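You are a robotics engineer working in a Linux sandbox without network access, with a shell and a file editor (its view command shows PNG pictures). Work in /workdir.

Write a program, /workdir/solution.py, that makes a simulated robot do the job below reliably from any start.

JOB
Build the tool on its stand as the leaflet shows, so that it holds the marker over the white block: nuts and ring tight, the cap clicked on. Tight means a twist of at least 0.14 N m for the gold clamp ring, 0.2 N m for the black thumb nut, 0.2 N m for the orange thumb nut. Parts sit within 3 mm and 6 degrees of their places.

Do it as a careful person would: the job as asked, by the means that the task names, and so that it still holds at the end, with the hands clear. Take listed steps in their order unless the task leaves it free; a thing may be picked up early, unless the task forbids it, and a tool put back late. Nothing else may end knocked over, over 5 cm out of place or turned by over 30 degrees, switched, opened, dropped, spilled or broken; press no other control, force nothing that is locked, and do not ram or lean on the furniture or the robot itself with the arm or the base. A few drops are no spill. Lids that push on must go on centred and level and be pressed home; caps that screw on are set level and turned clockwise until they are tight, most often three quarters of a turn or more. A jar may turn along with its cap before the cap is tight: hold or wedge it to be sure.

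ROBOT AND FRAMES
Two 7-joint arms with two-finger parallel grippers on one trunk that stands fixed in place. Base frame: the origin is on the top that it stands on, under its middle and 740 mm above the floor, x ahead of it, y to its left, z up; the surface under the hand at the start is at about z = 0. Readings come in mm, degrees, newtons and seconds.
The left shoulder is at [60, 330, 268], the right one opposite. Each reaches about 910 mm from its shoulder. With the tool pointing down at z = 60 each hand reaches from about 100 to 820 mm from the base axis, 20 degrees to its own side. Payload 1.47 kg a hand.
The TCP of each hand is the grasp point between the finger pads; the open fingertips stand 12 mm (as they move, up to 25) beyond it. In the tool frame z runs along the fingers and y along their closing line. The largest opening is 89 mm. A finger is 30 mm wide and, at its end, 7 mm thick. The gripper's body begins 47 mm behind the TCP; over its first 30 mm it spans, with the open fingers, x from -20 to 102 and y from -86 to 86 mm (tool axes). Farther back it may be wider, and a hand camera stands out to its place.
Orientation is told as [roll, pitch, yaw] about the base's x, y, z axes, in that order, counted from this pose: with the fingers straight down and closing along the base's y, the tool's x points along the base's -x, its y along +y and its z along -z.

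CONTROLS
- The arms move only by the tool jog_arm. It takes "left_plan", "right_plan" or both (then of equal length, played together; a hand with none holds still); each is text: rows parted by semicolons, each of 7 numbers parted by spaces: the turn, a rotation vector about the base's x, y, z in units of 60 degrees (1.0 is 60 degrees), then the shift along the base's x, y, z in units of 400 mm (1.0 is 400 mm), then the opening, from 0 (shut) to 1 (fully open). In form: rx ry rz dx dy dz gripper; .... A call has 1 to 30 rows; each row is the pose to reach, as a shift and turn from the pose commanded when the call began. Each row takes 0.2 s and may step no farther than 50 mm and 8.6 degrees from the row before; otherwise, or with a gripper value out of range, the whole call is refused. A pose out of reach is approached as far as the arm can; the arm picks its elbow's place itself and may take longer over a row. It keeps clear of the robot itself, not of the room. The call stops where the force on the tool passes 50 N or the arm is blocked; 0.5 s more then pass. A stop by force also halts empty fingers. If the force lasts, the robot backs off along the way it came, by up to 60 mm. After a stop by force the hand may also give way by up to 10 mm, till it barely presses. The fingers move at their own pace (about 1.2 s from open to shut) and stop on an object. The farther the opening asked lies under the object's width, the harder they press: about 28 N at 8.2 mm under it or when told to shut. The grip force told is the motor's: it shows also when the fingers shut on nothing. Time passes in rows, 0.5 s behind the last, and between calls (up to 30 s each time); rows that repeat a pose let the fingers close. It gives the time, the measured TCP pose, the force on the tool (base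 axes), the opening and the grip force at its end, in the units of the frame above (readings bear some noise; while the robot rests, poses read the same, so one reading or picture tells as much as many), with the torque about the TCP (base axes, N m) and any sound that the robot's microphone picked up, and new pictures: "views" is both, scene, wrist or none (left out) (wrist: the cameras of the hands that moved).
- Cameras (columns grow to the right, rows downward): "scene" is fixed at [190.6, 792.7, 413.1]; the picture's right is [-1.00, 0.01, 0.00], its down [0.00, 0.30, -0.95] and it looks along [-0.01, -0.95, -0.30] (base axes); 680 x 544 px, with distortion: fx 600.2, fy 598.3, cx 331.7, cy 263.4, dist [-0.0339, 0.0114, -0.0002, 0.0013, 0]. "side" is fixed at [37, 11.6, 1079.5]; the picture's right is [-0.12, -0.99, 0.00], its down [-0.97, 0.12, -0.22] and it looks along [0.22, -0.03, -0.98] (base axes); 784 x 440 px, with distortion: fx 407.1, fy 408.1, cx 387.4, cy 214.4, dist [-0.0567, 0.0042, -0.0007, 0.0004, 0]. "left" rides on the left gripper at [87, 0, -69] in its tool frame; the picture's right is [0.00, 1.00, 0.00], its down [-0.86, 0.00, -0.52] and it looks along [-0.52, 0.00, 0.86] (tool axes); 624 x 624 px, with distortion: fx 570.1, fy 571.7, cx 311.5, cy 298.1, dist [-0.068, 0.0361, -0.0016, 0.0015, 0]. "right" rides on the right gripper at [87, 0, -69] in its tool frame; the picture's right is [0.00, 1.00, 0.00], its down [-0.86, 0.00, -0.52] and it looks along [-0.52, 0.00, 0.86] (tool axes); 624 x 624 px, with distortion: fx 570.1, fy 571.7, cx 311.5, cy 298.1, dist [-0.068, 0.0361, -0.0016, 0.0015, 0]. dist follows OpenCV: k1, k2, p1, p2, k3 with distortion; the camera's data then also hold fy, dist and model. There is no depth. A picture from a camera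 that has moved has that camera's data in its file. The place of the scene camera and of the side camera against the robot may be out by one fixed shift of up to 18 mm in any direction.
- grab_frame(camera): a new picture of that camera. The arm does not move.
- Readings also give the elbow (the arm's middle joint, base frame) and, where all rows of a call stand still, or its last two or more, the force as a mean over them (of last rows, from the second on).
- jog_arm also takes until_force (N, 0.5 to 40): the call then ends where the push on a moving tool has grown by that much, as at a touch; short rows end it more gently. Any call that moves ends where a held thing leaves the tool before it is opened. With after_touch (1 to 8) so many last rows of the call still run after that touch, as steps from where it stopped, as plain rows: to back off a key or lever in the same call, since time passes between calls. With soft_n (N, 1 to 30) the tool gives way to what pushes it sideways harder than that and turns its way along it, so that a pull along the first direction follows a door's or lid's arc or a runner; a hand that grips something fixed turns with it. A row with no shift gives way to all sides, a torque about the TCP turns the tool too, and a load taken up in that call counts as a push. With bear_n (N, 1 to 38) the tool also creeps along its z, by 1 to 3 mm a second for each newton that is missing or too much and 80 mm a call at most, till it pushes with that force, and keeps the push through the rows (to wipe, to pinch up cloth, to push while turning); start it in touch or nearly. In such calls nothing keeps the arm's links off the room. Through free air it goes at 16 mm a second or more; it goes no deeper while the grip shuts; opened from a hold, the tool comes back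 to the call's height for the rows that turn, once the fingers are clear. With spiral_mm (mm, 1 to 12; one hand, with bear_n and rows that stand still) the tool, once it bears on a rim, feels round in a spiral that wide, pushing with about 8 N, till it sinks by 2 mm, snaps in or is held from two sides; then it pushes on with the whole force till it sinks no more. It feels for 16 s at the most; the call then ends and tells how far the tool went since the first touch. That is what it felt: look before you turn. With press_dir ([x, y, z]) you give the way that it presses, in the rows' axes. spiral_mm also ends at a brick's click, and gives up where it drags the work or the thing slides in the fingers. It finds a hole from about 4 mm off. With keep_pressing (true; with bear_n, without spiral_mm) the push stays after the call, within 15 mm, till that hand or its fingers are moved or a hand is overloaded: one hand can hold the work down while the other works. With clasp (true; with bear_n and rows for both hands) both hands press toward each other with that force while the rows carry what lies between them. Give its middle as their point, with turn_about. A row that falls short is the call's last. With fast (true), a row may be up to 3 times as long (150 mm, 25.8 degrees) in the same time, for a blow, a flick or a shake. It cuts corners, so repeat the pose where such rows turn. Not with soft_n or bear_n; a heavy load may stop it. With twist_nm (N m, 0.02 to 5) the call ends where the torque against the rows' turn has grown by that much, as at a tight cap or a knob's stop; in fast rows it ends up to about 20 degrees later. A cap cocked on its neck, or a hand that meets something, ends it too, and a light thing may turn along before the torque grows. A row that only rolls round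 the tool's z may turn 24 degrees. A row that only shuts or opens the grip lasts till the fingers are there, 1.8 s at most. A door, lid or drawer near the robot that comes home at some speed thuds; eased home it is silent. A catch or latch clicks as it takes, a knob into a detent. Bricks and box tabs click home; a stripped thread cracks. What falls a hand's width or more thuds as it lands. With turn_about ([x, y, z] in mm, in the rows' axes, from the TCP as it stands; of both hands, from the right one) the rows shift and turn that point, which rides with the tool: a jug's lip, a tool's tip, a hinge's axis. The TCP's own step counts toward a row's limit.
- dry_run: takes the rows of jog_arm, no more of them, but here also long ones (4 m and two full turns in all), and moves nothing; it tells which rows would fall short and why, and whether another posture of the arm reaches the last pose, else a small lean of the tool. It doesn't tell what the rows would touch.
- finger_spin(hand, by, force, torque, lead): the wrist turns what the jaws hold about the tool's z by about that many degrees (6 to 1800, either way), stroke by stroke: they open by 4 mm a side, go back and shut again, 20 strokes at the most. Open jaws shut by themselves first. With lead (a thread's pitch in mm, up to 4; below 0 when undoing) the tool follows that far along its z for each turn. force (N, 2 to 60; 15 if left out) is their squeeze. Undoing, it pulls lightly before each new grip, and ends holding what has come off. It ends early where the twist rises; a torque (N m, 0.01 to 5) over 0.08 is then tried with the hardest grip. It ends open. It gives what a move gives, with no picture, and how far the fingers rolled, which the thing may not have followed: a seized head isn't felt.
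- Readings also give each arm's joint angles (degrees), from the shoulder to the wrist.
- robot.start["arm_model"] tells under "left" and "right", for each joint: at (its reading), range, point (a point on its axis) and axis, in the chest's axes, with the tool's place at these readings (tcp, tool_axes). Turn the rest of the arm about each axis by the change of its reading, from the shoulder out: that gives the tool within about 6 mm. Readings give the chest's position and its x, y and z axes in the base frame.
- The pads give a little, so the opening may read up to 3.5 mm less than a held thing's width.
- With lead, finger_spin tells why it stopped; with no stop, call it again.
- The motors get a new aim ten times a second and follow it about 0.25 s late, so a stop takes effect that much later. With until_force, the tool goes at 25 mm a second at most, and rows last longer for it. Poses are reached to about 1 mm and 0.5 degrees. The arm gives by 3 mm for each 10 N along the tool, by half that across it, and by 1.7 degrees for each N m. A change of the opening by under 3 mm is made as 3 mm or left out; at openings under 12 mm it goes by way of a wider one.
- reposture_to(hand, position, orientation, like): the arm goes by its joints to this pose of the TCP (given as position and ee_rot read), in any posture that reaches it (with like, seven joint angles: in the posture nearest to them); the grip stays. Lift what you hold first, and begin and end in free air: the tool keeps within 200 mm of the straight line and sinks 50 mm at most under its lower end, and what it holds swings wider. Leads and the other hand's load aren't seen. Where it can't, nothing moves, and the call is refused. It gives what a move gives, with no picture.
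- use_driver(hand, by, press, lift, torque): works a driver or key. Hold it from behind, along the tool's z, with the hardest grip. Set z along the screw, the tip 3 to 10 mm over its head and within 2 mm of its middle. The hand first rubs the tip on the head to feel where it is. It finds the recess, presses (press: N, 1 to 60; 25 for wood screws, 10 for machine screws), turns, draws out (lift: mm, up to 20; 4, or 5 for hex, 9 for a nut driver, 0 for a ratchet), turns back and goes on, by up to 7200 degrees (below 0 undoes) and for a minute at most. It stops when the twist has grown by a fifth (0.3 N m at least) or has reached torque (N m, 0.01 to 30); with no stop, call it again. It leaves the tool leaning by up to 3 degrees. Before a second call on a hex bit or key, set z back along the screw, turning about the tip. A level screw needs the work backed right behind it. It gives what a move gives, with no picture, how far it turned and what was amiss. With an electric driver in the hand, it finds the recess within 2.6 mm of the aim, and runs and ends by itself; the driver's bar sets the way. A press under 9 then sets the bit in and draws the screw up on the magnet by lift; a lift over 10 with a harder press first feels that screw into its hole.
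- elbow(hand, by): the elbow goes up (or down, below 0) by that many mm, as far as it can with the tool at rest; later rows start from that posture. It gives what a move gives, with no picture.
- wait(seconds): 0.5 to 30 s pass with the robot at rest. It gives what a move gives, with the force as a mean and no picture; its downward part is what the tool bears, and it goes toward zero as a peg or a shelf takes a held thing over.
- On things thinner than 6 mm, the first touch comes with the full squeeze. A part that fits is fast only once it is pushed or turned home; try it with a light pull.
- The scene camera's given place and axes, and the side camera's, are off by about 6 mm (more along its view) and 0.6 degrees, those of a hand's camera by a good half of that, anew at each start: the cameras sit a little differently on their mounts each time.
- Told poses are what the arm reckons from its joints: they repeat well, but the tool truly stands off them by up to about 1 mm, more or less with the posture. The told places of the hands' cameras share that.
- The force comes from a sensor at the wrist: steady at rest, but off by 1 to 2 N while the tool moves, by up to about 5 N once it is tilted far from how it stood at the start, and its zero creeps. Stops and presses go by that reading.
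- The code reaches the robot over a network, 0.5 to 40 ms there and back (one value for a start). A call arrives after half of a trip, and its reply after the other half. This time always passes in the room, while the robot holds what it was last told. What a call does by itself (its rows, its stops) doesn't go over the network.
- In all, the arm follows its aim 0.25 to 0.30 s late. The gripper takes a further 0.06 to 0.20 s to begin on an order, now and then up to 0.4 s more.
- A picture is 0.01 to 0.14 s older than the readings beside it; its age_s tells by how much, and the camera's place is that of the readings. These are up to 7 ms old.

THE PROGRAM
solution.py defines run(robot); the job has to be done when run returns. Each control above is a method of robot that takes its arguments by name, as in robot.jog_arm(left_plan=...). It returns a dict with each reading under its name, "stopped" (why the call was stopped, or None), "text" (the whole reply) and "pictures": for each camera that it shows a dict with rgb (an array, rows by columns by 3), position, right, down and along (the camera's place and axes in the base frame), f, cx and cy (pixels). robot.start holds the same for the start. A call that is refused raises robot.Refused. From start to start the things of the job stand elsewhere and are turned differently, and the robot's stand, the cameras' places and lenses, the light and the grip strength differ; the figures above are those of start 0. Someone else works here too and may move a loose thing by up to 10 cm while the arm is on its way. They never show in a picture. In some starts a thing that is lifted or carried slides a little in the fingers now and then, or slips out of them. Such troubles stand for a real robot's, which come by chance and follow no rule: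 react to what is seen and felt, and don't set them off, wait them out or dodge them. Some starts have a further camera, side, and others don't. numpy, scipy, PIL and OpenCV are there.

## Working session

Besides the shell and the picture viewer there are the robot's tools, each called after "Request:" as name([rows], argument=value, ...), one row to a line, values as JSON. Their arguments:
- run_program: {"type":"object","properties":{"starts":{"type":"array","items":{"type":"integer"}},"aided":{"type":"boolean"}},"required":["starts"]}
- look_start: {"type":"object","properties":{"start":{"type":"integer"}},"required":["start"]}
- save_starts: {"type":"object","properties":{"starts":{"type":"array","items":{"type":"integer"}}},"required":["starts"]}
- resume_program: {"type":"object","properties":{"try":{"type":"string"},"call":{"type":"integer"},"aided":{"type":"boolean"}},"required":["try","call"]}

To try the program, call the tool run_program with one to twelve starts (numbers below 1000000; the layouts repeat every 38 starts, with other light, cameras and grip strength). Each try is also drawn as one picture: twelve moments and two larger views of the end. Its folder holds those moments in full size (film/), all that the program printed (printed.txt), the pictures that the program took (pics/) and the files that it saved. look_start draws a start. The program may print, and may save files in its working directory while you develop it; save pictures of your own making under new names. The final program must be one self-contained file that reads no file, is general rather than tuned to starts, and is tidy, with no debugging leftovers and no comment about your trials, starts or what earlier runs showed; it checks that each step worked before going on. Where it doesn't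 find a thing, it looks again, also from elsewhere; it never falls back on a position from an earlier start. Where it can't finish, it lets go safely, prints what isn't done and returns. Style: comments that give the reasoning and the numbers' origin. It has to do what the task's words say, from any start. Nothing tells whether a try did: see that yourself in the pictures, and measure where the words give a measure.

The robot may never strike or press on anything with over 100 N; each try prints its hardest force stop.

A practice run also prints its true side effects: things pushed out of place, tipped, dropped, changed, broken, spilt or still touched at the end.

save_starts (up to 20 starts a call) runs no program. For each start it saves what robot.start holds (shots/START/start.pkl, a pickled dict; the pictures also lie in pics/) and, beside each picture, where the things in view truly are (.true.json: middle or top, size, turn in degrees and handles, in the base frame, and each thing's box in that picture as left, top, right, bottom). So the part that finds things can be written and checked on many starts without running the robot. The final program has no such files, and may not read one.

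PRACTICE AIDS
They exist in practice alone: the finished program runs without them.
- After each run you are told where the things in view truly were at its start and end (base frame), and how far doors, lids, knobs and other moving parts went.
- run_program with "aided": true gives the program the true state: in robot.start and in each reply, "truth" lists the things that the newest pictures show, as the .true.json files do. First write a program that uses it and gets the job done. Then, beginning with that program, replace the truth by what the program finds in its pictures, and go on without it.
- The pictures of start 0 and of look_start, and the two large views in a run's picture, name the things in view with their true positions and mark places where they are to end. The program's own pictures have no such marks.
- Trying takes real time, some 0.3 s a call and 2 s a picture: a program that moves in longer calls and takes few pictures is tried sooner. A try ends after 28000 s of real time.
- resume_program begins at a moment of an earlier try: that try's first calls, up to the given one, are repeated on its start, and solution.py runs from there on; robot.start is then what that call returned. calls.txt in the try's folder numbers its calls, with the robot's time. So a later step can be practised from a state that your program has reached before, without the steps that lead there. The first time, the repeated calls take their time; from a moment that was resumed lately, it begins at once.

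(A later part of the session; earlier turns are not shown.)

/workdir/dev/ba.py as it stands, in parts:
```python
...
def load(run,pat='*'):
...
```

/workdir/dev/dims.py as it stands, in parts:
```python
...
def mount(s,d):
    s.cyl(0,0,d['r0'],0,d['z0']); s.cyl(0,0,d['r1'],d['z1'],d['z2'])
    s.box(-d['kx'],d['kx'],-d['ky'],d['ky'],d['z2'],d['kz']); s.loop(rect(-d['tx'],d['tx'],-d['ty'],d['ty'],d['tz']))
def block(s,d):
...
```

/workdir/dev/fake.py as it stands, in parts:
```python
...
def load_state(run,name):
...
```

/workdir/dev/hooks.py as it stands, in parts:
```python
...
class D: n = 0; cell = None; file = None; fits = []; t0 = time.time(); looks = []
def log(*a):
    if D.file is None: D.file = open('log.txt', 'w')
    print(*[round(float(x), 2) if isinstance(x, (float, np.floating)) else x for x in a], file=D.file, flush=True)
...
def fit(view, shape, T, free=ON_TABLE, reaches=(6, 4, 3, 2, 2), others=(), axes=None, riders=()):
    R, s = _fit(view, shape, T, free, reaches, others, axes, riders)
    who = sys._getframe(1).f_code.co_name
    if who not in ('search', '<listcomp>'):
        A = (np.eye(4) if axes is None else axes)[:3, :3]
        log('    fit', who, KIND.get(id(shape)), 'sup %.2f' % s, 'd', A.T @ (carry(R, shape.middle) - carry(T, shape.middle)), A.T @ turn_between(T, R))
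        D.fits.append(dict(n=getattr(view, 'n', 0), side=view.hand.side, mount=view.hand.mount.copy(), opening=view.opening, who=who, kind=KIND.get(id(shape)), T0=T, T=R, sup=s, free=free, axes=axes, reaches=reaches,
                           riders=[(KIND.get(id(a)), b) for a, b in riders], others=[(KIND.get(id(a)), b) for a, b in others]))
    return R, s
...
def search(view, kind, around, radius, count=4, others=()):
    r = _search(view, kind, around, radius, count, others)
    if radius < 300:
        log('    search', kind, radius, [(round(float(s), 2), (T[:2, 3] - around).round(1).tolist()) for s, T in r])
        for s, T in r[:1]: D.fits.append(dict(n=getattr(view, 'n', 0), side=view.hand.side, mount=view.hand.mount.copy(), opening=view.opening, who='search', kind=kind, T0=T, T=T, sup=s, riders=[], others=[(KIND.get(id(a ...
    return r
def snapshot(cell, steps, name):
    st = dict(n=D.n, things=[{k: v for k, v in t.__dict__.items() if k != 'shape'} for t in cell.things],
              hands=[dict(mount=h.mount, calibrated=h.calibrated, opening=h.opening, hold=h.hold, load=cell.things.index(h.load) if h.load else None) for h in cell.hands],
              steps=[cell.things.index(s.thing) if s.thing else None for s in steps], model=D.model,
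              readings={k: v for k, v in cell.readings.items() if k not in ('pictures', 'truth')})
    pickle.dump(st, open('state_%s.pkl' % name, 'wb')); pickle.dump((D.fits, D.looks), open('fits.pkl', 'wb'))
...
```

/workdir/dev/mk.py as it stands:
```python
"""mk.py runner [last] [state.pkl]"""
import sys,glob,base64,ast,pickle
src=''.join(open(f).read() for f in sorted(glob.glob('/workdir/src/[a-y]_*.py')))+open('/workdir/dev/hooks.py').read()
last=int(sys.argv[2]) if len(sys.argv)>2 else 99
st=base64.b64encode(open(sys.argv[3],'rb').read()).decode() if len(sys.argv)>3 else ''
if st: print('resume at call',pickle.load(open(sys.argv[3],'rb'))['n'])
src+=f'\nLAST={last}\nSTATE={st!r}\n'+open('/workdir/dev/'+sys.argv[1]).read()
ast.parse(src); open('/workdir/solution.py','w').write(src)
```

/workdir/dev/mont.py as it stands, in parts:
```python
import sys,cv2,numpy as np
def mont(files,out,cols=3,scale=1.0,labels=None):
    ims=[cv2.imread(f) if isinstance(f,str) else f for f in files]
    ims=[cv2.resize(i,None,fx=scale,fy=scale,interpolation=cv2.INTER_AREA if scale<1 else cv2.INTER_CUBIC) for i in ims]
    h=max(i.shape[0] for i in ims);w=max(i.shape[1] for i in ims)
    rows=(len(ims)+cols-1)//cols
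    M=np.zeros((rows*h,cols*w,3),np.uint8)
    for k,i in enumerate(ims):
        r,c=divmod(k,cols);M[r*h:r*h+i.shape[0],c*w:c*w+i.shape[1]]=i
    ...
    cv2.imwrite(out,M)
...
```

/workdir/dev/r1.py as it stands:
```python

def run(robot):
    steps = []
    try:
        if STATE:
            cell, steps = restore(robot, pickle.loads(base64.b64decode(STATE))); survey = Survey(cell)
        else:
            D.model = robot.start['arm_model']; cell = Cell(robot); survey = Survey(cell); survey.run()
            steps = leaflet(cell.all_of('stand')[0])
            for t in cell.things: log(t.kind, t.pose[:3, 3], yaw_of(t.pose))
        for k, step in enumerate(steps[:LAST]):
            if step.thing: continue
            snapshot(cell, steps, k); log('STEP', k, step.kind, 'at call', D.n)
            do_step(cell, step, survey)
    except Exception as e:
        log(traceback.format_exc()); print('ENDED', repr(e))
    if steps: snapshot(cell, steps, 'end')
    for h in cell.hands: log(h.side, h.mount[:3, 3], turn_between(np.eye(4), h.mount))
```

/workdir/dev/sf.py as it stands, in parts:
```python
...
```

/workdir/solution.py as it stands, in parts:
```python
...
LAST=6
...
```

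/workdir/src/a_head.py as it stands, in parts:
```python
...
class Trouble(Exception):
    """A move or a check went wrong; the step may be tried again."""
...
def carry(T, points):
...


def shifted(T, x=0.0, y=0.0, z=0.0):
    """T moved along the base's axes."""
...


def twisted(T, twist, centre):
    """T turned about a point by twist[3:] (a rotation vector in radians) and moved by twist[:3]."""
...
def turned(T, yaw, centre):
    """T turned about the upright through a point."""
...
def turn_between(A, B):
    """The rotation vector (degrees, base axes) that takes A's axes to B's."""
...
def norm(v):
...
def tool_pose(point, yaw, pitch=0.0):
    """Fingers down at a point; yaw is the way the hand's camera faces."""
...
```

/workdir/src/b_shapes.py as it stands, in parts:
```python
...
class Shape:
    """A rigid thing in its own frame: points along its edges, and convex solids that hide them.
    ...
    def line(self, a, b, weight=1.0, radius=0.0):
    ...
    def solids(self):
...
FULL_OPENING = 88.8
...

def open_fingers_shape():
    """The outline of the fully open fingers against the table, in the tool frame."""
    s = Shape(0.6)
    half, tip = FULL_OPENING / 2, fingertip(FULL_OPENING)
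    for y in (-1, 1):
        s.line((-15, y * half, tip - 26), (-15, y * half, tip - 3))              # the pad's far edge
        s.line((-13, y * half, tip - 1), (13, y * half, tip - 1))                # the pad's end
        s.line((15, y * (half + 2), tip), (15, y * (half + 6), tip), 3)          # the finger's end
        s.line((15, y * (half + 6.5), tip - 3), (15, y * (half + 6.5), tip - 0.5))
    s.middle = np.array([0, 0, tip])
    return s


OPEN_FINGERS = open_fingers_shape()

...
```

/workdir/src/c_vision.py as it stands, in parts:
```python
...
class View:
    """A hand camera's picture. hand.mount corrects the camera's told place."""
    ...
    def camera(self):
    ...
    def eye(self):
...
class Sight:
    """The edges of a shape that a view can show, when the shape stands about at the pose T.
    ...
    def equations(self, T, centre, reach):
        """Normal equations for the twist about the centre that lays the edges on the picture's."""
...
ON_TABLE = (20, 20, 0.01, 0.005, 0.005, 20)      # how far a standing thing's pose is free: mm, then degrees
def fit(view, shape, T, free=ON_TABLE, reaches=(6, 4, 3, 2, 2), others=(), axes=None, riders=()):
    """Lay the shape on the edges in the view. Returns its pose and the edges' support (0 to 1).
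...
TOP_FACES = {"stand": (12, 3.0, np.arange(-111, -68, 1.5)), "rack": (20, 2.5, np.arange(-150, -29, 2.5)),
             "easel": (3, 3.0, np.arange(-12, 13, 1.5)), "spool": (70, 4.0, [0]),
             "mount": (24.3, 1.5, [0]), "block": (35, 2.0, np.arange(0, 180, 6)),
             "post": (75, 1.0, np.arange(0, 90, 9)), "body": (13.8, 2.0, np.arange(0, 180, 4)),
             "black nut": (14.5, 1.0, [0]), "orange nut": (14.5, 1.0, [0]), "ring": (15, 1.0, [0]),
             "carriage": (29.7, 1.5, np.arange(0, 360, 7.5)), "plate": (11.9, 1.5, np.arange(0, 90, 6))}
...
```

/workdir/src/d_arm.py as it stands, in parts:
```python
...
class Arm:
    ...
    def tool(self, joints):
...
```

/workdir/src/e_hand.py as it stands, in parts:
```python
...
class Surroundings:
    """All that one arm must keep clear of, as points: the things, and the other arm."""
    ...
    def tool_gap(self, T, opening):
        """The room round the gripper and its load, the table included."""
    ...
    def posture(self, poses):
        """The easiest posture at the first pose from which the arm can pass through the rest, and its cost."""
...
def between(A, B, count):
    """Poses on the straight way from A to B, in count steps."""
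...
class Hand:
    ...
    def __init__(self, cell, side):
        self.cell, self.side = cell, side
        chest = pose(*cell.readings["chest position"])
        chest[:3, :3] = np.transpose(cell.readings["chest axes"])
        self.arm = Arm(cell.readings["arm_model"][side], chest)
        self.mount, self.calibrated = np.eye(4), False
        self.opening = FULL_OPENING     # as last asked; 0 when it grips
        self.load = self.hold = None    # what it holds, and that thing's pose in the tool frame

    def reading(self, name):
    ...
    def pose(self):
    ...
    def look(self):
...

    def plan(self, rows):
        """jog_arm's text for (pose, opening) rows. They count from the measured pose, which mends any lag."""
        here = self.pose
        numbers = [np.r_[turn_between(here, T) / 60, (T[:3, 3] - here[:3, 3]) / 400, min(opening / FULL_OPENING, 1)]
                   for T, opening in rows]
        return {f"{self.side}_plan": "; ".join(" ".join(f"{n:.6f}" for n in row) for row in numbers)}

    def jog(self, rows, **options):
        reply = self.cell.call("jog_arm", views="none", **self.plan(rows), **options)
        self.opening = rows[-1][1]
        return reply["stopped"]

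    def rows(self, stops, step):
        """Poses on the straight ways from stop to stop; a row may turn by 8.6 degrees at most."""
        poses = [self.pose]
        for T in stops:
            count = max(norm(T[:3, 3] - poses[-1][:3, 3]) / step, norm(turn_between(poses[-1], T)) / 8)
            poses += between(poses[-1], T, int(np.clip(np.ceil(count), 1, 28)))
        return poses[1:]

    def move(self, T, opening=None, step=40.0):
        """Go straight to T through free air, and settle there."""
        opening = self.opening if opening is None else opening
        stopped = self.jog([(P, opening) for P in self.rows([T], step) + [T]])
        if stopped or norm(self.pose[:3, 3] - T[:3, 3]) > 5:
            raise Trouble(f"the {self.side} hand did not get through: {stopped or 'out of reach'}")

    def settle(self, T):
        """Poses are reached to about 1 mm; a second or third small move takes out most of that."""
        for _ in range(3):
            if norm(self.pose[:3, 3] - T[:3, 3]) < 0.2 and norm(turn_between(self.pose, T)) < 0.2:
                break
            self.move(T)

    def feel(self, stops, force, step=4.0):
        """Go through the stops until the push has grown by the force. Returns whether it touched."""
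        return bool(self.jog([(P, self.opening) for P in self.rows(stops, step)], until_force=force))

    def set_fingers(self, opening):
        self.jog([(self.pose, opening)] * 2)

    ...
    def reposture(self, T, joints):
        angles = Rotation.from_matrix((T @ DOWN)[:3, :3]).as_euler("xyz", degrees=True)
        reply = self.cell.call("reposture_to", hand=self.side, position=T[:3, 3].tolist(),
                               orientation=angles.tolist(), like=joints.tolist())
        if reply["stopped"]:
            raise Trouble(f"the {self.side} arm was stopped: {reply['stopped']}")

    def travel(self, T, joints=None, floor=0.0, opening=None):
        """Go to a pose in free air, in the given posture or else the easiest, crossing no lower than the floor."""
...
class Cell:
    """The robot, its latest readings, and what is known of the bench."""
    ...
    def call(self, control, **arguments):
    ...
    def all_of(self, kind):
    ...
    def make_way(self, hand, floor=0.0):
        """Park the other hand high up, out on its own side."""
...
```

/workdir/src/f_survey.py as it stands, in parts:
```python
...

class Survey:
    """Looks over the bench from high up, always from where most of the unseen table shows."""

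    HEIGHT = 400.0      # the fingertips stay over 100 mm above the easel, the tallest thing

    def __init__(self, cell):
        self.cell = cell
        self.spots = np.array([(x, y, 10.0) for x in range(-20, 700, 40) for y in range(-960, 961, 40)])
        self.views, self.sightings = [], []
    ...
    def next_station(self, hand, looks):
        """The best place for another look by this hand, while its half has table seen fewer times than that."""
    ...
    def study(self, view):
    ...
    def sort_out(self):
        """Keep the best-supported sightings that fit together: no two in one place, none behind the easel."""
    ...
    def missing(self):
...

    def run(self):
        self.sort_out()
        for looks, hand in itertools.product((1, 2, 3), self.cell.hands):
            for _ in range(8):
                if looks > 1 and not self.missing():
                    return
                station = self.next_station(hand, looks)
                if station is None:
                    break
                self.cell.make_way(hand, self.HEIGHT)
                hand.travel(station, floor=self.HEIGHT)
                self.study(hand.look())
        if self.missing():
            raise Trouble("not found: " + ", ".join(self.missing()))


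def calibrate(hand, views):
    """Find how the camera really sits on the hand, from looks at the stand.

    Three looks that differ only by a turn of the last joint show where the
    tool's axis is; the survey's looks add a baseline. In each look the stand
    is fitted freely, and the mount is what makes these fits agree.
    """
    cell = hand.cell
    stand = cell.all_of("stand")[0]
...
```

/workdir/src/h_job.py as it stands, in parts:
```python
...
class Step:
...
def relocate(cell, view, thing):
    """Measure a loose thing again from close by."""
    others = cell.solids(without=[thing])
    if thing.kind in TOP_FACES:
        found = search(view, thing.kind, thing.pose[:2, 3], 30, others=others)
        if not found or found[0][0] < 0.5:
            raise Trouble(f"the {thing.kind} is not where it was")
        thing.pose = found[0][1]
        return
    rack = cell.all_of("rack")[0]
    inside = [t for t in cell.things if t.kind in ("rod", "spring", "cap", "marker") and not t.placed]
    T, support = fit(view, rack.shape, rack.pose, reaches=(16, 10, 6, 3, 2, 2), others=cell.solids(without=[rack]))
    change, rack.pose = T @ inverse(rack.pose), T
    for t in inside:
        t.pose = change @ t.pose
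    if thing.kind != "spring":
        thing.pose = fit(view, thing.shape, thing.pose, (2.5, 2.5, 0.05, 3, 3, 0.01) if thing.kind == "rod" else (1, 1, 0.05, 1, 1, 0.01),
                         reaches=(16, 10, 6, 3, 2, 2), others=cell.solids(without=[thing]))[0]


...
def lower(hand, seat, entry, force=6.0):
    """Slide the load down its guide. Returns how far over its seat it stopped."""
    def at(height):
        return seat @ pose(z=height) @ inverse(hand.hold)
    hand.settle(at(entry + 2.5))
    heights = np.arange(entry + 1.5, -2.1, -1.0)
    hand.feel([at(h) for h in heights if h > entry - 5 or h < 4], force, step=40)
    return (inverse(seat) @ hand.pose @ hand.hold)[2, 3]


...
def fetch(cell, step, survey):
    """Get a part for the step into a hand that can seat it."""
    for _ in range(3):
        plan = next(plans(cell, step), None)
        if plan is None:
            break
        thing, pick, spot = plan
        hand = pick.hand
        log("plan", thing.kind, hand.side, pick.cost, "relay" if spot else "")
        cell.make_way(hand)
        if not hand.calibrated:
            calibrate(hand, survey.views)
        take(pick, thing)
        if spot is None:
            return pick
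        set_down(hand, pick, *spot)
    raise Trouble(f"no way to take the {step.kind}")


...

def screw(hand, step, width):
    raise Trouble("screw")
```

View /workdir/view/a.png

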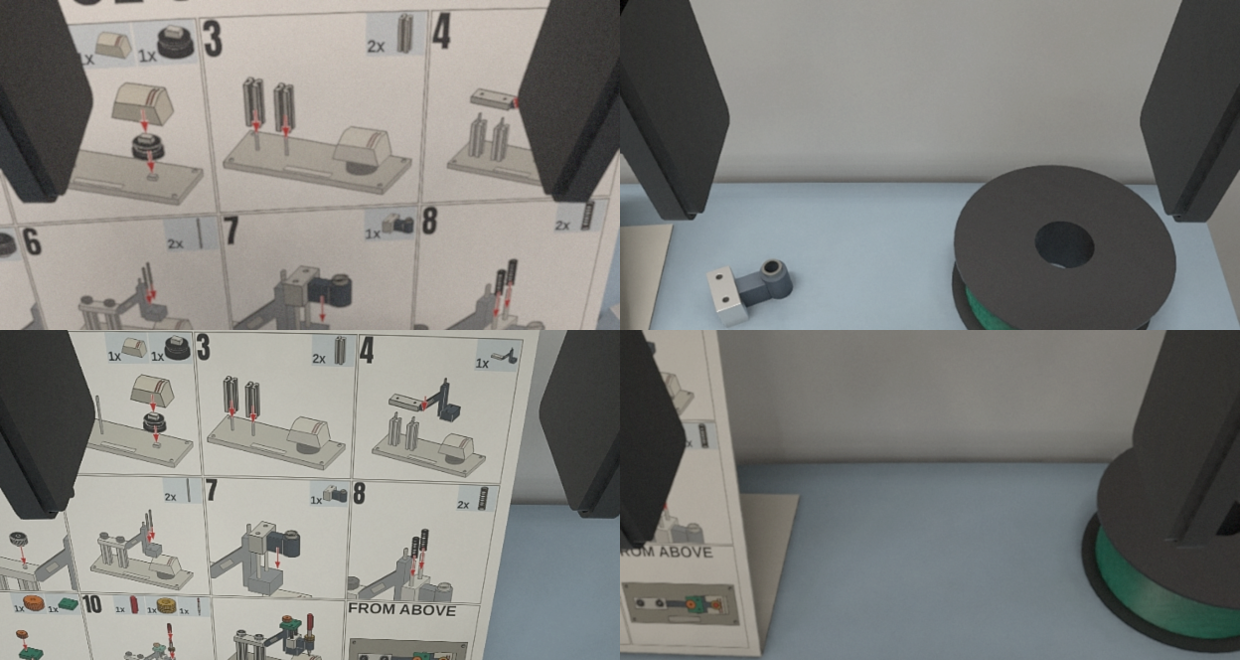

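```bash
cd /workdir; python - <<'E'
p='/workdir/src/b_shapes.py'; s=open(p).read()
a=s.index("def open_fingers_shape"); b=s.index("OPEN_FINGERS =")
s=s[:a]+'''def open_fingers_shape():
    """The outline of the fully open fingers against the table, in the tool frame."""
    s = Shape(0.6)
    for y in (-1, 1):
        s.line((-15.55, 44.9 * y, -12), (-15.55, 44.9 * y, 9))       # the pad's far edge
        s.line((-12, 44.9 * y, 11.95), (12, 44.9 * y, 11.95))        # the pad's end
        s.line((15, 46.4 * y, 11.03), (15, 50.4 * y, 11.03), 3)      # the finger's end
        s.line((15, 52.06 * y, 6), (15, 52.06 * y, 11))              # its outer edge
    s.middle = np.zeros(3)
    return s


'''+s[b:]
open(p,'w').write(s)
p='/workdir/src/f_survey.py'; s=open(p).read()
a=s.index("def calibrate")
s=s[:a]+'''def solve_mount(hand, close, far):
    """Correct the camera's place on the hand, and the stand's pose, so that all looks agree.

    In each look the stand and the open fingers are fitted freely. The fingers
    fix where the camera is; the stand, seen from several sides, how it is turned.
    """
    stand = hand.cell.all_of("stand")[0]
    others = hand.cell.solids(without=[stand])
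    # What is expected: the mount within 2 to 3 mm and 0.3 degrees; the stand flat on the table.
    prior = np.r_[2, 2, 3, np.radians([0.3] * 3), 20, 20, 1.5, np.radians([0.15, 0.15, 5])] ** -2.0
    total = np.zeros(12)
    for turn, reaches in enumerate(((16, 10, 6, 4), (16, 10, 6, 3), (6, 3, 2), (2, 2))):
        A, b = np.diag(prior), -prior * total
        # Each look has an error of its own: the arm's reckoning adds 0.1 mm while only the last joint
        # turns and 0.5 mm otherwise, and the plate's bevelled edge leaves its distance open by 1 mm.
        looks = [(view, stand.shape, stand.pose, (0.1, 0.1, 1) if view in close else (0.5, 0.5, 2)) for view in close + far]
        looks += [(view, OPEN_FINGERS, view.tool, (0.1, 0.1, 0.1)) for view in close + far if turn]
        for view, shape, expected, slip in looks:
            centre, is_stand = expected[:3, 3], shape is stand.shape
            T, support = fit(view, shape, expected, (3, 3, 3, 0.3, 0.3, 0.3) if turn else ON_TABLE, reaches, others)
            if support < (0.4 if is_stand else 0.7):
                continue
            seen, pull = Sight(view, shape, T, others).equations(T, centre, 2)
            pull += seen @ np.r_[T[:3, 3] - centre, np.radians(turn_between(expected, T))]
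            loosen = np.linalg.inv(np.eye(6) + seen * np.r_[slip, np.radians([0.15, 0.15, 0.1])] ** 2)
            loosen /= 1 if is_stand else len(close + far)       # every look shows the same fingers
            R, lever = view.camera[:3, :3], np.cross(np.eye(3), centre - view.eye)
            jacobian = np.c_[np.block([[R, -lever @ R], [0 * R, R]]), -np.eye(6) * is_stand]
            A, b = A + jacobian.T @ loosen @ seen @ jacobian, b - jacobian.T @ loosen @ pull
        step = np.linalg.solve(A, b)
        total += step
        hand.mount = hand.mount @ twisted(np.eye(4), step[:6], np.zeros(3))
        stand.pose = twisted(stand.pose, step[6:], stand.pose[:3, 3])


def calibrate(hand, views):
    """Take three looks at the stand that differ only by a turn of the last joint, and solve with the survey's."""
    stand = hand.cell.all_of("stand")[0]
    around = Surroundings(hand)
    options = []
    for x, z, yaw in itertools.product((-110, -60, 0, 60, 110), (220, 280, 340), (0, 40, 80)):
        poses = [tool_pose(carry(stand.pose, (x, 0, z)), yaw + turn) for turn in (0, 120, 240)]
        cost, joints = zip(*(around.posture([T]) for T in poses))
        if max(cost) < np.inf and min(around.tool_gap(T, FULL_OPENING) for T in poses) > 35:
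            options.append((sum(cost) + abs(x) / 200 + z / 200, sorted(zip(poses, joints), key=lambda p: p[1][6])))
    close = []
    for T, joints in min(options, key=lambda option: option[0], default=(0, []))[1]:
        hand.travel(T, joints, opening=FULL_OPENING)
        close.append(hand.look())
    solve_mount(hand, close, [view for view in views if view.hand is hand])
    hand.calibrated = True
'''
open(p,'w').write(s)
E
cat > /tmp/a.py <<'E'
import sys; sys.path.insert(0,'/workdir/dev')
from fake import *
import time
fits,looks=pickle.load(open('runs/008_start0/fits.pkl','rb'))
for side,k in (('left',0),('right',1)):
  for use in (0,1,2):
    cell,steps=load_state('008_start0','0'); h=cell.hands[k]
    F=sorted(glob.glob(f'runs/008_start0/pics/*_{side}.json'))[1:]
    V=[]
    for f in F:
        p=json.load(open(f)); p['rgb']=cv2.imread(f[:-4]+'png')[:,:,::-1].copy(); V.append(View(p,h,88.8))
    c=[v for v in V if v.tool[2,3]<300]; f=[v for v in V if v.tool[2,3]>300]; t=time.time()
    if (use!=1 and not c): continue
    solve_mount(h,c if use!=1 else [],f if use else [])
    S=cell.all_of('stand')[0].pose
    print(side,len(c),len(f),use,np.r_[h.mount[:3,3],turn_between(np.eye(4),h.mount)]-np.load('dev/dims.npy')[6*k:6*k+6],S[:3,3],S[2,:2]*57,round(time.time()-t,1))
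E
python /tmp/a.py
```

```text
left 3 7 0 [-0.01  0.09 -0.13  0.12  0.09  0.08] [290.67 -64.4   -1.23] [0.28 0.08] 0.7
left 3 7 1 [-0.07 -0.32  0.06 -0.13  0.1   0.07] [290.83 -64.53   0.02] [ 0.1  -0.07] 1.0
left 3 7 2 [ 0.1  -0.08 -0.16  0.07  0.04  0.12] [290.69 -64.31  -1.47] [ 0.2 -0. ] 1.7
right 0 6 1 [ 0.06  0.07 -0.17 -0.03 -0.11  0.05] [291.62 -65.6   -1.66] [0.11 0.17] 0.9
```

```bash
cd /workdir; cat > dev/e4.py <<'E'

def run(robot):
    cell=Cell(robot); h=cell.hands[0]
    T=tool_pose((290,50,300),-90); q=Surroundings(h).posture([T])[1]; h.reposture(T,q); aim=T
    def show(tag): print(tag,(h.pose[:3,3]-aim[:3,3]).round(1),turn_between(aim,h.pose).round(1),h.joints)
    def go(rows,**k):
        nonlocal aim
        robot_rows="; ".join("0 0 0 %f %f %f 1"%tuple(np.array(r)/400) for r in rows)
        cell.call('jog_arm',views='none',left_plan=robot_rows,**k); aim=shifted(aim,*rows[-1])
    show('rep')
    for k in range(4): go([(0,0,0)]*2); show('still')
    for k in range(4): go([(0,0,-20)]*2); show('down')
    for k in range(6): go([(0,0,-1),(0,0,-2)],until_force=5); show('creep')
    for k in range(5): go([(0.3,0,0)]*2); show('x')
    for k in range(5): go([(0,0.3,0)]*2); show('y')
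    for k in range(3): cell.call('wait',seconds=1); show('wait')
E
python dev/mk.py e4.py
```

```text
(no output)
```

Request:
run_program(starts=[0])

```text
start 0: the program ran to its end; ended at 33 s after 28 calls; force stops 0; side effects: none; picture: runs/010_start0/film.png
truly, at the start (base frame, mm): block mount middle [251.0, -329.0, 17.0], turned -27.0 degrees; white sample block middle [76.0, -109.0, 21.0], turned 161.0 degrees; profile post middle [388.0, 150.0, 38.0], turned -132.0 degrees; profile post middle [155.0, 217.0, 38.0], turned 3.0 degrees; tool body middle [297.0, 252.0, 54.0], turned 91.0 degrees; guide rod middle [426.0, -237.0, 52.0], turned -91.0 degrees; coil spring middle [426.0, -311.0, 37.0], turned -91.0 degrees; guide rod middle [425.0, -277.0, 52.0], turned -91.0 degrees; coil spring middle [425.0, -346.0, 37.0], turned -91.0 degrees; marker carriage middle [590.0, -248.0, 18.0], turned -66.0 degrees; green spring plate middle [242.0, -509.0, 6.0], turned -84.0 degrees; tracing marker middle [424.0, -421.0, 84.0], turned -91.0 degrees; black thumb nut middle [381.0, 13.0, 8.0], turned 177.0 degrees; black thumb nut middle [397.0, -104.0, 8.0], turned -133.0 degrees; orange thumb nut middle [159.0, -12.0, 8.0], turned 122.0 degrees; gold clamp ring middle [151.0, -204.0, 8.0], turned 133.0 degrees
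truly, at the end (base frame, mm): block mount middle [251.0, -329.0, 17.0], turned -27.0 degrees; white sample block middle [76.0, -109.0, 21.0], turned 161.0 degrees; profile post middle [388.0, 150.0, 38.0], turned -132.0 degrees; profile post middle [155.0, 217.0, 38.0], turned 3.0 degrees; tool body middle [297.0, 252.0, 54.0], turned 91.0 degrees; guide rod middle [426.0, -237.0, 52.0], turned -91.0 degrees; coil spring middle [426.0, -311.0, 37.0], turned -91.0 degrees; guide rod middle [425.0, -277.0, 52.0], turned -91.0 degrees; coil spring middle [425.0, -346.0, 37.0], turned -91.0 degrees; marker carriage middle [590.0, -248.0, 18.0], turned -66.0 degrees; green spring plate middle [242.0, -509.0, 6.0], turned -84.0 degrees; tracing marker middle [424.0, -421.0, 84.0], turned -91.0 degrees; black thumb nut middle [381.0, 13.0, 8.0], turned 177.0 degrees; black thumb nut middle [397.0, -104.0, 8.0], turned -133.0 degrees; orange thumb nut middle [159.0, -12.0, 8.0], turned 122.0 degrees; gold clamp ring middle [151.0, -204.0, 8.0], turned 133.0 degrees
rep [ 0.2  0.6 -0.2] [-0.  -0.1 -0.3] [ 45.8 -22.9   4.  127.5   1.5  75.2 138.8]
still [ 0.2  0.6 -0.3] [ 0.  -0.1  0.2] [ 45.7 -22.9   4.  127.5   1.5  75.2 139.3]
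still [ 0.2  0.6 -0.2] [ 0.  -0.1  0.2] [ 45.7 -22.9   4.  127.5   1.5  75.2 139.3]
still [ 0.2  0.6 -0.2] [ 0.  -0.1  0.2] [ 45.7 -22.9   4.  127.5   1.5  75.2 139.3]
still [ 0.2  0.6 -0.2] [ 0.  -0.1  0.2] [ 45.7 -22.9   4.  127.5   1.5  75.2 139.3]
down [-0.1  0.2 -0.1] [ 0.  -0.1  0.2] [ 48.  -22.6   2.3 130.5   0.8  72.  140. ]
down [ 0.   0.1 -0.1] [ 0.  -0.1  0.2] [ 47.7 -22.    2.6 133.4   0.9  68.6 139.9]
down [-0.5  0.3 -0.3] [ 0.  -0.1  0.2] [ 47.5 -21.3   2.9 136.2   1.   65.2 139.9]
down [-0.2 -0.2  0.3] [ 0.  -0.1  0.2] [ 47.2 -20.3   3.2 138.5   1.1  61.7 139.8]
creep [-0.1 -0.3  0.1] [ 0.  -0.1  0.2] [ 47.2 -20.1   3.2 138.8   1.1  61.3 139.8]
creep [ 0.  -0.4 -0.1] [ 0.  -0.1  0.2] [ 47.2 -19.9   3.2 139.    1.2  60.9 139.8]
creep [ 0.3  0.5 -0.3] [ 0.  -0.1  0.2] [ 47.1 -19.9   3.2 139.4   1.1  60.5 139.7]
creep [ 0.5  0.4 -0.5] [ 0.  -0.1  0.2] [ 47.1 -19.7   3.2 139.5   1.2  60.1 139.8]
creep [0.4 0.2 0.5] [ 0.  -0.1  0.2] [ 47.1 -19.7   3.3 139.7   1.2  59.9 139.8]
creep [0.4 0.1 0.3] [ 0.  -0.1  0.2] [ 47.1 -19.5   3.3 140.    1.2  59.5 139.8]
x [0.2 0.1 0.4] [ 0.  -0.1  0.2] [ 47.1 -19.5   3.3 139.9   1.2  59.5 139.8]
x [-0.1  0.1  0.4] [ 0.  -0.1  0.2] [ 47.1 -19.5   3.3 139.9   1.2  59.5 139.8]
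x [-0.4  0.   0.4] [ 0.  -0.1  0.2] [ 47.1 -19.5   3.3 139.9   1.2  59.5 139.8]
x [0.1 0.2 0.3] [ 0.  -0.1  0.2] [ 47.  -19.4   3.2 139.8   1.1  59.5 139.7]
x [-0.3  0.2  0.3] [ 0.  -0.1  0.2] [ 47.  -19.4   3.2 139.8   1.1  59.5 139.7]
y [-0.2 -0.1  0.3] [ 0.  -0.1  0.2] [ 47.  -19.4   3.2 139.8   1.1  59.5 139.7]
y [-0.3 -0.4  0.3] [ 0.  -0.1  0.2] [ 47.  -19.4   3.2 139.8   1.1  59.5 139.7]
y [-0.2  0.4  0.1] [ 0.  -0.1  0.2] [ 46.9 -19.6   3.2 140.    1.1  59.5 139.6]
y [-0.2  0.   0.1] [ 0.  -0.1  0.2] [ 46.9 -19.6   3.2 140.    1.1  59.5 139.6]
y [-0.3 -0.3  0.1] [ 0.  -0.1  0.2] [ 46.9 -19.6   3.2 140.    1.1  59.5 139.6]
wait [-0.2 -0.3  0.1] [ 0.  -0.1  0.2] [ 46.9 -19.6   3.2 140.    1.1  59.5 139.6]
wait [-0.2 -0.3  0.1] [ 0.  -0.1  0.2] [ 46.9 -19.6   3.2 140.    1.1  59.5 139.6]
wait [-0.2 -0.3  0.1] [ 0.  -0.1  0.2] [ 46.9 -19.6   3.2 140.    1.1  59.5 139.6]
```

```bash
cd /workdir; python - <<'E'
p='/workdir/src/f_survey.py'; s=open(p).read()
s=s[:s.index("def solve_mount")].rstrip()+"\n"
cal='''def calibrate(hand, views):
    """Correct the camera's place on the hand so that all its looks at the stand agree.

    In each look the stand and the open fingers are fitted freely. The fingers
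    fix where the camera is; the stand, seen from several sides, how it is turned.
    """
    stand = hand.cell.all_of("stand")[0]
    others = hand.cell.solids(without=[stand])
    # What is expected: the mount within 2 to 3 mm and 0.3 degrees; the stand flat on the table.
    prior = np.r_[2, 2, 3, np.radians([0.3] * 3), 20, 20, 1.5, np.radians([0.15, 0.15, 5])] ** -2.0
    total, stand_pose = np.zeros(12), stand.pose
    for turn, reaches in enumerate(((16, 10, 6, 4), (40, 24, 16, 10, 6, 3), (16, 10, 6, 3), (4, 2, 2))):
        A, b = np.diag(prior), -prior * total
        for view, shape in itertools.product(views, (stand.shape, OPEN_FINGERS) if turn else (stand.shape,)):
            is_stand = shape is stand.shape
            expected = stand_pose if is_stand else view.tool
            centre = expected[:3, 3]
            T, support = fit(view, shape, expected, (3, 3, 3, 0.3, 0.3, 0.3) if turn else ON_TABLE,
                             reaches[-4:] if is_stand else reaches, others)
            if support < (0.5 if is_stand else 0.75):
                continue
            seen, pull = Sight(view, shape, T, others).equations(T, centre, 2)
            pull += seen @ np.r_[T[:3, 3] - centre, np.radians(turn_between(expected, T))]
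            # Each look at the stand has an error of its own: the arm reckons to 0.5 mm, and the
            # plate's bevelled edge leaves its distance open. The fingers are the same in all looks.
            slip = np.r_[(0.5, 0.5, 2) if is_stand else (0.1, 0.1, 0.1), np.radians([0.15, 0.15, 0.1])]
            loosen = np.linalg.inv(np.eye(6) + seen * slip ** 2) / (1 if is_stand else len(views))
            R, lever = view.camera[:3, :3], np.cross(np.eye(3), centre - view.eye)
            jacobian = np.c_[np.block([[R, -lever @ R], [0 * R, R]]), -np.eye(6) * is_stand]
            A, b = A + jacobian.T @ loosen @ seen @ jacobian, b - jacobian.T @ loosen @ pull
        step = np.linalg.solve(A, b)
        total += step
        hand.mount = hand.mount @ twisted(np.eye(4), step[:6], np.zeros(3))
        stand_pose = twisted(stand_pose, step[6:], stand_pose[:3, 3])


'''
s=s.replace("class Survey:",cal+"class Survey:")
a=s.index("    def run(self):")
s=s[:a]+'''    def sweep(self, looks):
        """Look until all the table has been seen so many times; after the first round, only while something is missing."""
        for hand in self.cell.hands:
            for _ in range(8):
                station = self.next_station(hand, looks) if looks == 1 or self.missing() else None
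                if station is None:
                    break
                self.cell.make_way(hand, self.HEIGHT)
                hand.travel(station, floor=self.HEIGHT)
                self.study(hand.look())

    def run(self):
        self.sort_out()
        self.sweep(1)
        if self.cell.all_of("stand"):
            views, self.views, self.sightings = self.views, [], []
            for hand in self.cell.hands:
                calibrate(hand, [view for view in views if view.hand is hand])
            for view in views:
                self.study(view)
        self.sweep(2)
        self.sweep(3)
        if self.missing():
            raise Trouble("not found: " + ", ".join(self.missing()))
'''
open(p,'w').write(s)

p='/workdir/src/e_hand.py'; s=open(p).read()
s=s.replace("        self.mount, self.calibrated = np.eye(4), False\n","        self.mount = np.eye(4)\n        self.aim = self.pose            # the pose last commanded, from which rows count\n")
a=s.index("    def plan(self, rows):"); b=s.index("    def feel(self")
s=s[:a]+'''    def plan(self, rows):
        """jog_arm's text for (pose, opening) rows."""
        numbers = [np.r_[turn_between(self.aim, T) / 60, (T[:3, 3] - self.aim[:3, 3]) / 400, min(opening / FULL_OPENING, 1)]
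                   for T, opening in rows]
        return {f"{self.side}_plan": "; ".join(" ".join(f"{n:.6f}" for n in row) for row in numbers)}

    def act(self, control, aim=None, **arguments):
        """Call a control that moves this hand. Friction leaves it up to 0.7 mm off its aim; if it
        is farther off, or was stopped, or finds its own way, the robot has taken a new aim where it is."""
        reply = self.cell.call(control, **arguments)
        kept = (aim is not None and not reply["stopped"] and norm(aim[:3, 3] - self.pose[:3, 3]) < 1.5 + 0.4 * norm(self.reading("force"))
                and norm(turn_between(aim, self.pose)) < 1.5)
        self.aim = aim if kept else self.pose
        return reply

    def jog(self, rows, **options):
        aim = None if "bear_n" in options else rows[-1][0]
        reply = self.act("jog_arm", aim, views="none", **self.plan(rows), **options)
        self.opening = rows[-1][1]
        return reply["stopped"]

    def rows(self, stops, step):
        """Poses on the straight ways from stop to stop; a row may turn by 8.6 degrees at most."""
        poses = [self.aim]
        for T in stops:
            count = max(norm(T[:3, 3] - poses[-1][:3, 3]) / step, norm(turn_between(poses[-1], T)) / 8)
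            poses += between(poses[-1], T, int(np.clip(np.ceil(count), 1, 28)))
        return poses[1:]

    def move(self, T, opening=None, step=40.0):
        """Go straight to T through free air."""
        opening = self.opening if opening is None else opening
        stopped = self.jog([(P, opening) for P in self.rows([T], step) + [T]])
        if stopped or norm(self.pose[:3, 3] - T[:3, 3]) > 5:
            raise Trouble(f"the {self.side} hand did not get through: {stopped or 'out of reach'}")

'''+s[b:]
s=s.replace("self.jog([(self.pose, opening)] * 2)","self.jog([(self.aim, opening)] * 2)")
s=s.replace('''        reply = self.cell.call("reposture_to", hand=self.side, position=T[:3, 3].tolist(),
                               orientation=angles.tolist(), like=joints.tolist())''','''        reply = self.act("reposture_to", T, hand=self.side, position=T[:3, 3].tolist(),
                         orientation=angles.tolist(), like=joints.tolist())''')
open(p,'w').write(s)

p='/workdir/src/h_job.py'; s=open(p).read()
s=s.replace('''        if not hand.calibrated:
            calibrate(hand, survey.views)
''','')
s=s.replace("hand.settle(at(entry + 2.5))","hand.move(at(entry + 2.5))")
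s=s.replace('''    if thing.kind in TOP_FACES:
        found = search(view, thing.kind, thing.pose[:2, 3], 30, others=others)
''','''    if thing.kind in TOP_FACES:
        found = [fit(view, thing.shape, thing.pose, reaches=(12, 8, 5, 3, 2, 2), others=others)[::-1]]
        if found[0][0] < 0.6:
            found = search(view, thing.kind, thing.pose[:2, 3], 30, others=others)
''')
s=s.replace('''def screw(hand, step, width):
    raise Trouble("screw")''','''def screw(hand, step, width):
    snapshot(hand.cell, D.steps, "screw")
    raise Trouble("screw")''')
open(p,'w').write(s)
p='/workdir/dev/hooks.py'; s=open(p).read()
s=s.replace("calibrated=h.calibrated,","aim=h.aim,").replace("if who not in ('search', '<listcomp>'):","if who not in ('search', '<listcomp>', 'calibrate'):")
open(p,'w').write(s)
p='/workdir/dev/r1.py'; s=open(p).read()
s=s.replace("        for k, step in enumerate(steps[:LAST]):","        D.steps = steps\n        for k, step in enumerate(steps[:LAST]):")
open(p,'w').write(s)
E
cat > dev/lg.sh <<'E'
#!/bin/bash
# lg.sh run from-pattern [n]
awk "/$2/{f=1} f" /workdir/runs/$1/log.txt | grep -v "^  File\|^    [a-z~^]* *[a-z_.]*(\|~~~\|^Traceback" | sed 's/, /,/g; s/stopped in row/STOP/; s/(left hand): //; s/(right hand): //; s/the force on the tool changed by as.*/force/' | cut -c1-${W:-190} | head -${3:-60}
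E
chmod +x dev/lg.sh; python dev/mk.py r1.py 6
```

```text
(no output)
```

Request:
run_program(starts=[0])

```text
start 0: the program ran to its end; ended at 265 s after 145 calls; force stops 0; side effects: ts nut is still touched; picture: runs/011_start0/film.png
truly, at the start (base frame, mm): block mount middle [251.0, -329.0, 17.0], turned -27.0 degrees; white sample block middle [76.0, -109.0, 21.0], turned 161.0 degrees; profile post middle [388.0, 150.0, 38.0], turned -132.0 degrees; profile post middle [155.0, 217.0, 38.0], turned 3.0 degrees; tool body middle [297.0, 252.0, 54.0], turned 91.0 degrees; guide rod middle [426.0, -237.0, 52.0], turned -91.0 degrees; coil spring middle [426.0, -311.0, 37.0], turned -91.0 degrees; guide rod middle [425.0, -277.0, 52.0], turned -91.0 degrees; coil spring middle [425.0, -346.0, 37.0], turned -91.0 degrees; marker carriage middle [590.0, -248.0, 18.0], turned -66.0 degrees; green spring plate middle [242.0, -509.0, 6.0], turned -84.0 degrees; tracing marker middle [424.0, -421.0, 84.0], turned -91.0 degrees; black thumb nut middle [381.0, 13.0, 8.0], turned 177.0 degrees; black thumb nut middle [397.0, -104.0, 8.0], turned -133.0 degrees; orange thumb nut middle [159.0, -12.0, 8.0], turned 122.0 degrees; gold clamp ring middle [151.0, -204.0, 8.0], turned 133.0 degrees
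truly, at the end (base frame, mm): block mount middle [290.0, -150.0, 29.0], turned -90.0 degrees; white sample block middle [291.0, -149.0, 57.0], turned -90.0 degrees; profile post middle [290.0, 50.0, 50.0], turned -89.0 degrees; profile post middle [290.0, -4.0, 50.0], turned 0.0 degrees; tool body middle [291.0, -38.0, 139.0], turned -89.0 degrees; guide rod middle [426.0, -237.0, 52.0], turned -91.0 degrees; coil spring middle [426.0, -311.0, 37.0], turned -91.0 degrees; guide rod middle [425.0, -277.0, 52.0], turned -91.0 degrees; coil spring middle [425.0, -346.0, 37.0], turned -91.0 degrees; marker carriage middle [590.0, -248.0, 18.0], turned -66.0 degrees; green spring plate middle [242.0, -509.0, 6.0], turned -84.0 degrees; tracing marker middle [424.0, -421.0, 84.0], turned -91.0 degrees; black thumb nut middle [381.0, 13.0, 8.0], turned 177.0 degrees; black thumb nut middle [290.0, 50.0, 114.0], turned -151.0 degrees; orange thumb nut middle [159.0, -12.0, 8.0], turned 122.0 degrees; gold clamp ring middle [151.0, -204.0, 8.0], turned 133.0 degrees
ENDED Trouble('screw')
```

```bash
cd /workdir; dev/lg.sh 011_start0 "STEP 4" 50; grep "^height" runs/011_start0/log.txt; n=$(grep -A30 "STEP 5" runs/011_start0/log.txt | grep look | awk '{print substr($1,2)}' | tr '\n' ' '); m=$(grep -B6 "STEP 5" runs/011_start0/log.txt | grep look | awk '{print substr($1,2)}'); python dev/sf.py 011_start0 $m $n
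```

```text
STEP 4 body at call 118
plan body left 1.49 
  #119 t227/234 rep l 1  [297.0,270.5,162.3] [0.0,0.0,91.2] F [0.2,-0.2,0.0] M [0.03,0.03,0.0] w 32.5 0.1
  #120 look left
    fit relocate body sup 0.74 d [-0.7   0.64  0.  ] [ 0.    0.   -0.07]
  #121 t228/236 jog l 2  [296.0,270.3,136.2] [0.0,0.1,91.2] F [0.1,-0.3,0.2] M [0.04,0.01,0.0] w 32.5 0.0
  #122 t233/239 jog l 23 {'until_force': 8} [296.9,270.6,47.1] [0.1,0.1,91.2] F [0.2,0.0,0.4] M [0.01,0.02,0.0] w 32.5 0.2
  #123 t235/240 jog l 2  [296.7,270.7,47.0] [0.1,0.0,91.1] F [0.4,-0.2,0.2] M [0.11,0.03,-0.01] w 17.9 27.8
  #124 look left
    fit measure_hold body sup 0.63 d [ 1.17 -0.23  0.1 ] [ 0.05 -0.8   0.16]
  #125 t236/243 jog l 6  [296.7,270.9,162.1] [0.1,0.0,91.2] F [0.4,0.1,-1.7] M [0.04,0.06,0.0] w 17.9 28.0
  #126 t242/247 rep l 1  [291.0,-51.7,191.5] [-0.1,0.5,-90.2] F [0.3,0.1,-1.4] M [-0.06,0.04,-0.01] w 17.9 27.7
  #127 look left
    fit measure_hold body sup 0.83 d [-0.07  0.16  0.12] [-0.06 -0.11 -0.18]
    fit measure_work stand sup 0.78 d [ 0.48 -2.33 -0.33] [0.08 0.11 0.17]
  #128 t243/250 jog l 2  [291.4,-54.0,153.7] [-0.4,0.9,-89.9] F [0.2,0.1,-1.6] M [-0.05,0.02,0.0] w 17.9 28.1
  #129 t244/251 jog l 13 {'until_force': 6.0} [291.6,-54.4,153.1] [-0.5,1.1,-89.8] F [0.3,0.0,-1.7] M [-0.03,0.03,0.0] w 17.9 28.3 STOP 5 force
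height 22.12 force [ 0.3  0.  -1.7]
  #130 t246/252 jog l 2  [291.6,-53.1,153.1] [-0.5,0.6,-89.8] F [0.4,-0.1,0.0] M [0.02,0.05,0.0] w 25.5 0.0
  #131 t247/253 jog l 5  [291.6,-52.4,233.2] [-0.3,0.4,-89.7] F [0.4,0.0,0.0] M [0.0,0.05,0.0] w 25.5 0.1
  #132 look left
    fit measure_work stand sup 0.71 d [-0.39 -0.29  0.3 ] [ 0.14 -0.19  0.09]
    fit do_step body sup 0.82 d [-0.15 -0.94  2.  ] [ 4.28 -0.59  0.34]
STEP 5 black nut at call 132
plan black nut left 0.56 
  #133 t251/258 jog l 2  [291.5,-52.5,233.0] [-0.3,0.4,-89.8] F [0.4,0.1,0.0] M [0.0,0.05,0.0] w 41.7 0.0
  #134 t254/259 rep l 1  [398.2,-104.7,187.4] [0.0,0.1,149.6] F [0.2,0.2,0.2] M [-0.01,0.04,0.0] w 41.7 0.1
  #135 t255/260 jog l 2  [398.7,-104.8,146.6] [0.0,0.1,149.7] F [0.3,-0.1,-0.1] M [0.03,0.04,0.0] w 41.7 0.1
  #136 look left
    fit relocate black nut sup 0.77 d [-1.12  1.3  -0.  ] [ 0.   -0.    2.35]
  #137 t256/262 jog l 4  [397.3,-103.2,44.0] [0.0,0.1,149.7] F [0.3,-0.1,0.0] M [0.02,0.04,0.0] w 41.7 0.1
  #138 t258/263 jog l 4 {'until_force': 8} [397.3,-103.1,32.1] [0.0,0.1,149.7] F [0.4,-0.4,0.1] M [0.07,0.05,0.01] w 41.7 0.1
  #139 t259/264 jog l 2  [397.3,-103.2,32.2] [0.0,0.1,149.7] F [0.4,-0.3,0.1] M [0.05,0.05,0.0] w 25.2 27.9
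  #140 look left
    fit measure_hold black nut sup 0.59 d [ 0.15 -0.08  0.13] [-0.05 -0.07  0.  ]
  #141 t261/266 jog l 6  [397.0,-103.4,147.6] [0.0,0.1,149.7] F [0.4,-0.2,-0.2] M [0.04,0.05,-0.01] w 25.2 27.9
  #142 t263/269 rep l 1  [290.8,50.0,176.8] [-0.1,0.0,135.4] F [0.4,-0.1,-0.2] M [0.03,0.05,0.0] w 25.2 27.9
  #143 look left
    fit measure_hold black nut sup 0.83 d [ 0.17 -0.01 -0.24] [-0.06  0.27  0.01]
    fit measure_work stand sup 0.45 d [-0.19  1.66  0.1 ] [0.11 0.09 0.11]
  #144 t264/271 jog l 2  [289.8,50.6,140.2] [-0.1,-0.3,135.4] F [0.3,-0.4,0.5] M [0.01,0.03,-0.02] w 25.2 27.7
  #145 t265/272 jog l 10 {'until_force': 6.0} [289.8,50.6,140.2] [0.0,-0.4,135.4] F [0.4,0.1,0.5] M [-0.04,0.07,-0.02] w 25.2 27.6 STOP 3 force
height 9.43 force [0.4 0.1 0.5]
    raise Trouble("screw")
<run_path>.Trouble: screw

left [-0.95 -1.86  3.43] [0.09 0.04 0.05]
right [ 0.26  1.31 -0.97] [ 0.38  0.3  -0.27]
height -0.53 force [-0.2 -2.7  0.5]
height 0.28 force [-0.6 -0.9  3.6]
height 2.07 force [-0.2  0.4  0.7]
height 2.07 force [-0.1 -1.2  1. ]
height 22.12 force [ 0.3  0.  -1.7]
height 9.43 force [0.4 0.1 0.5]
```

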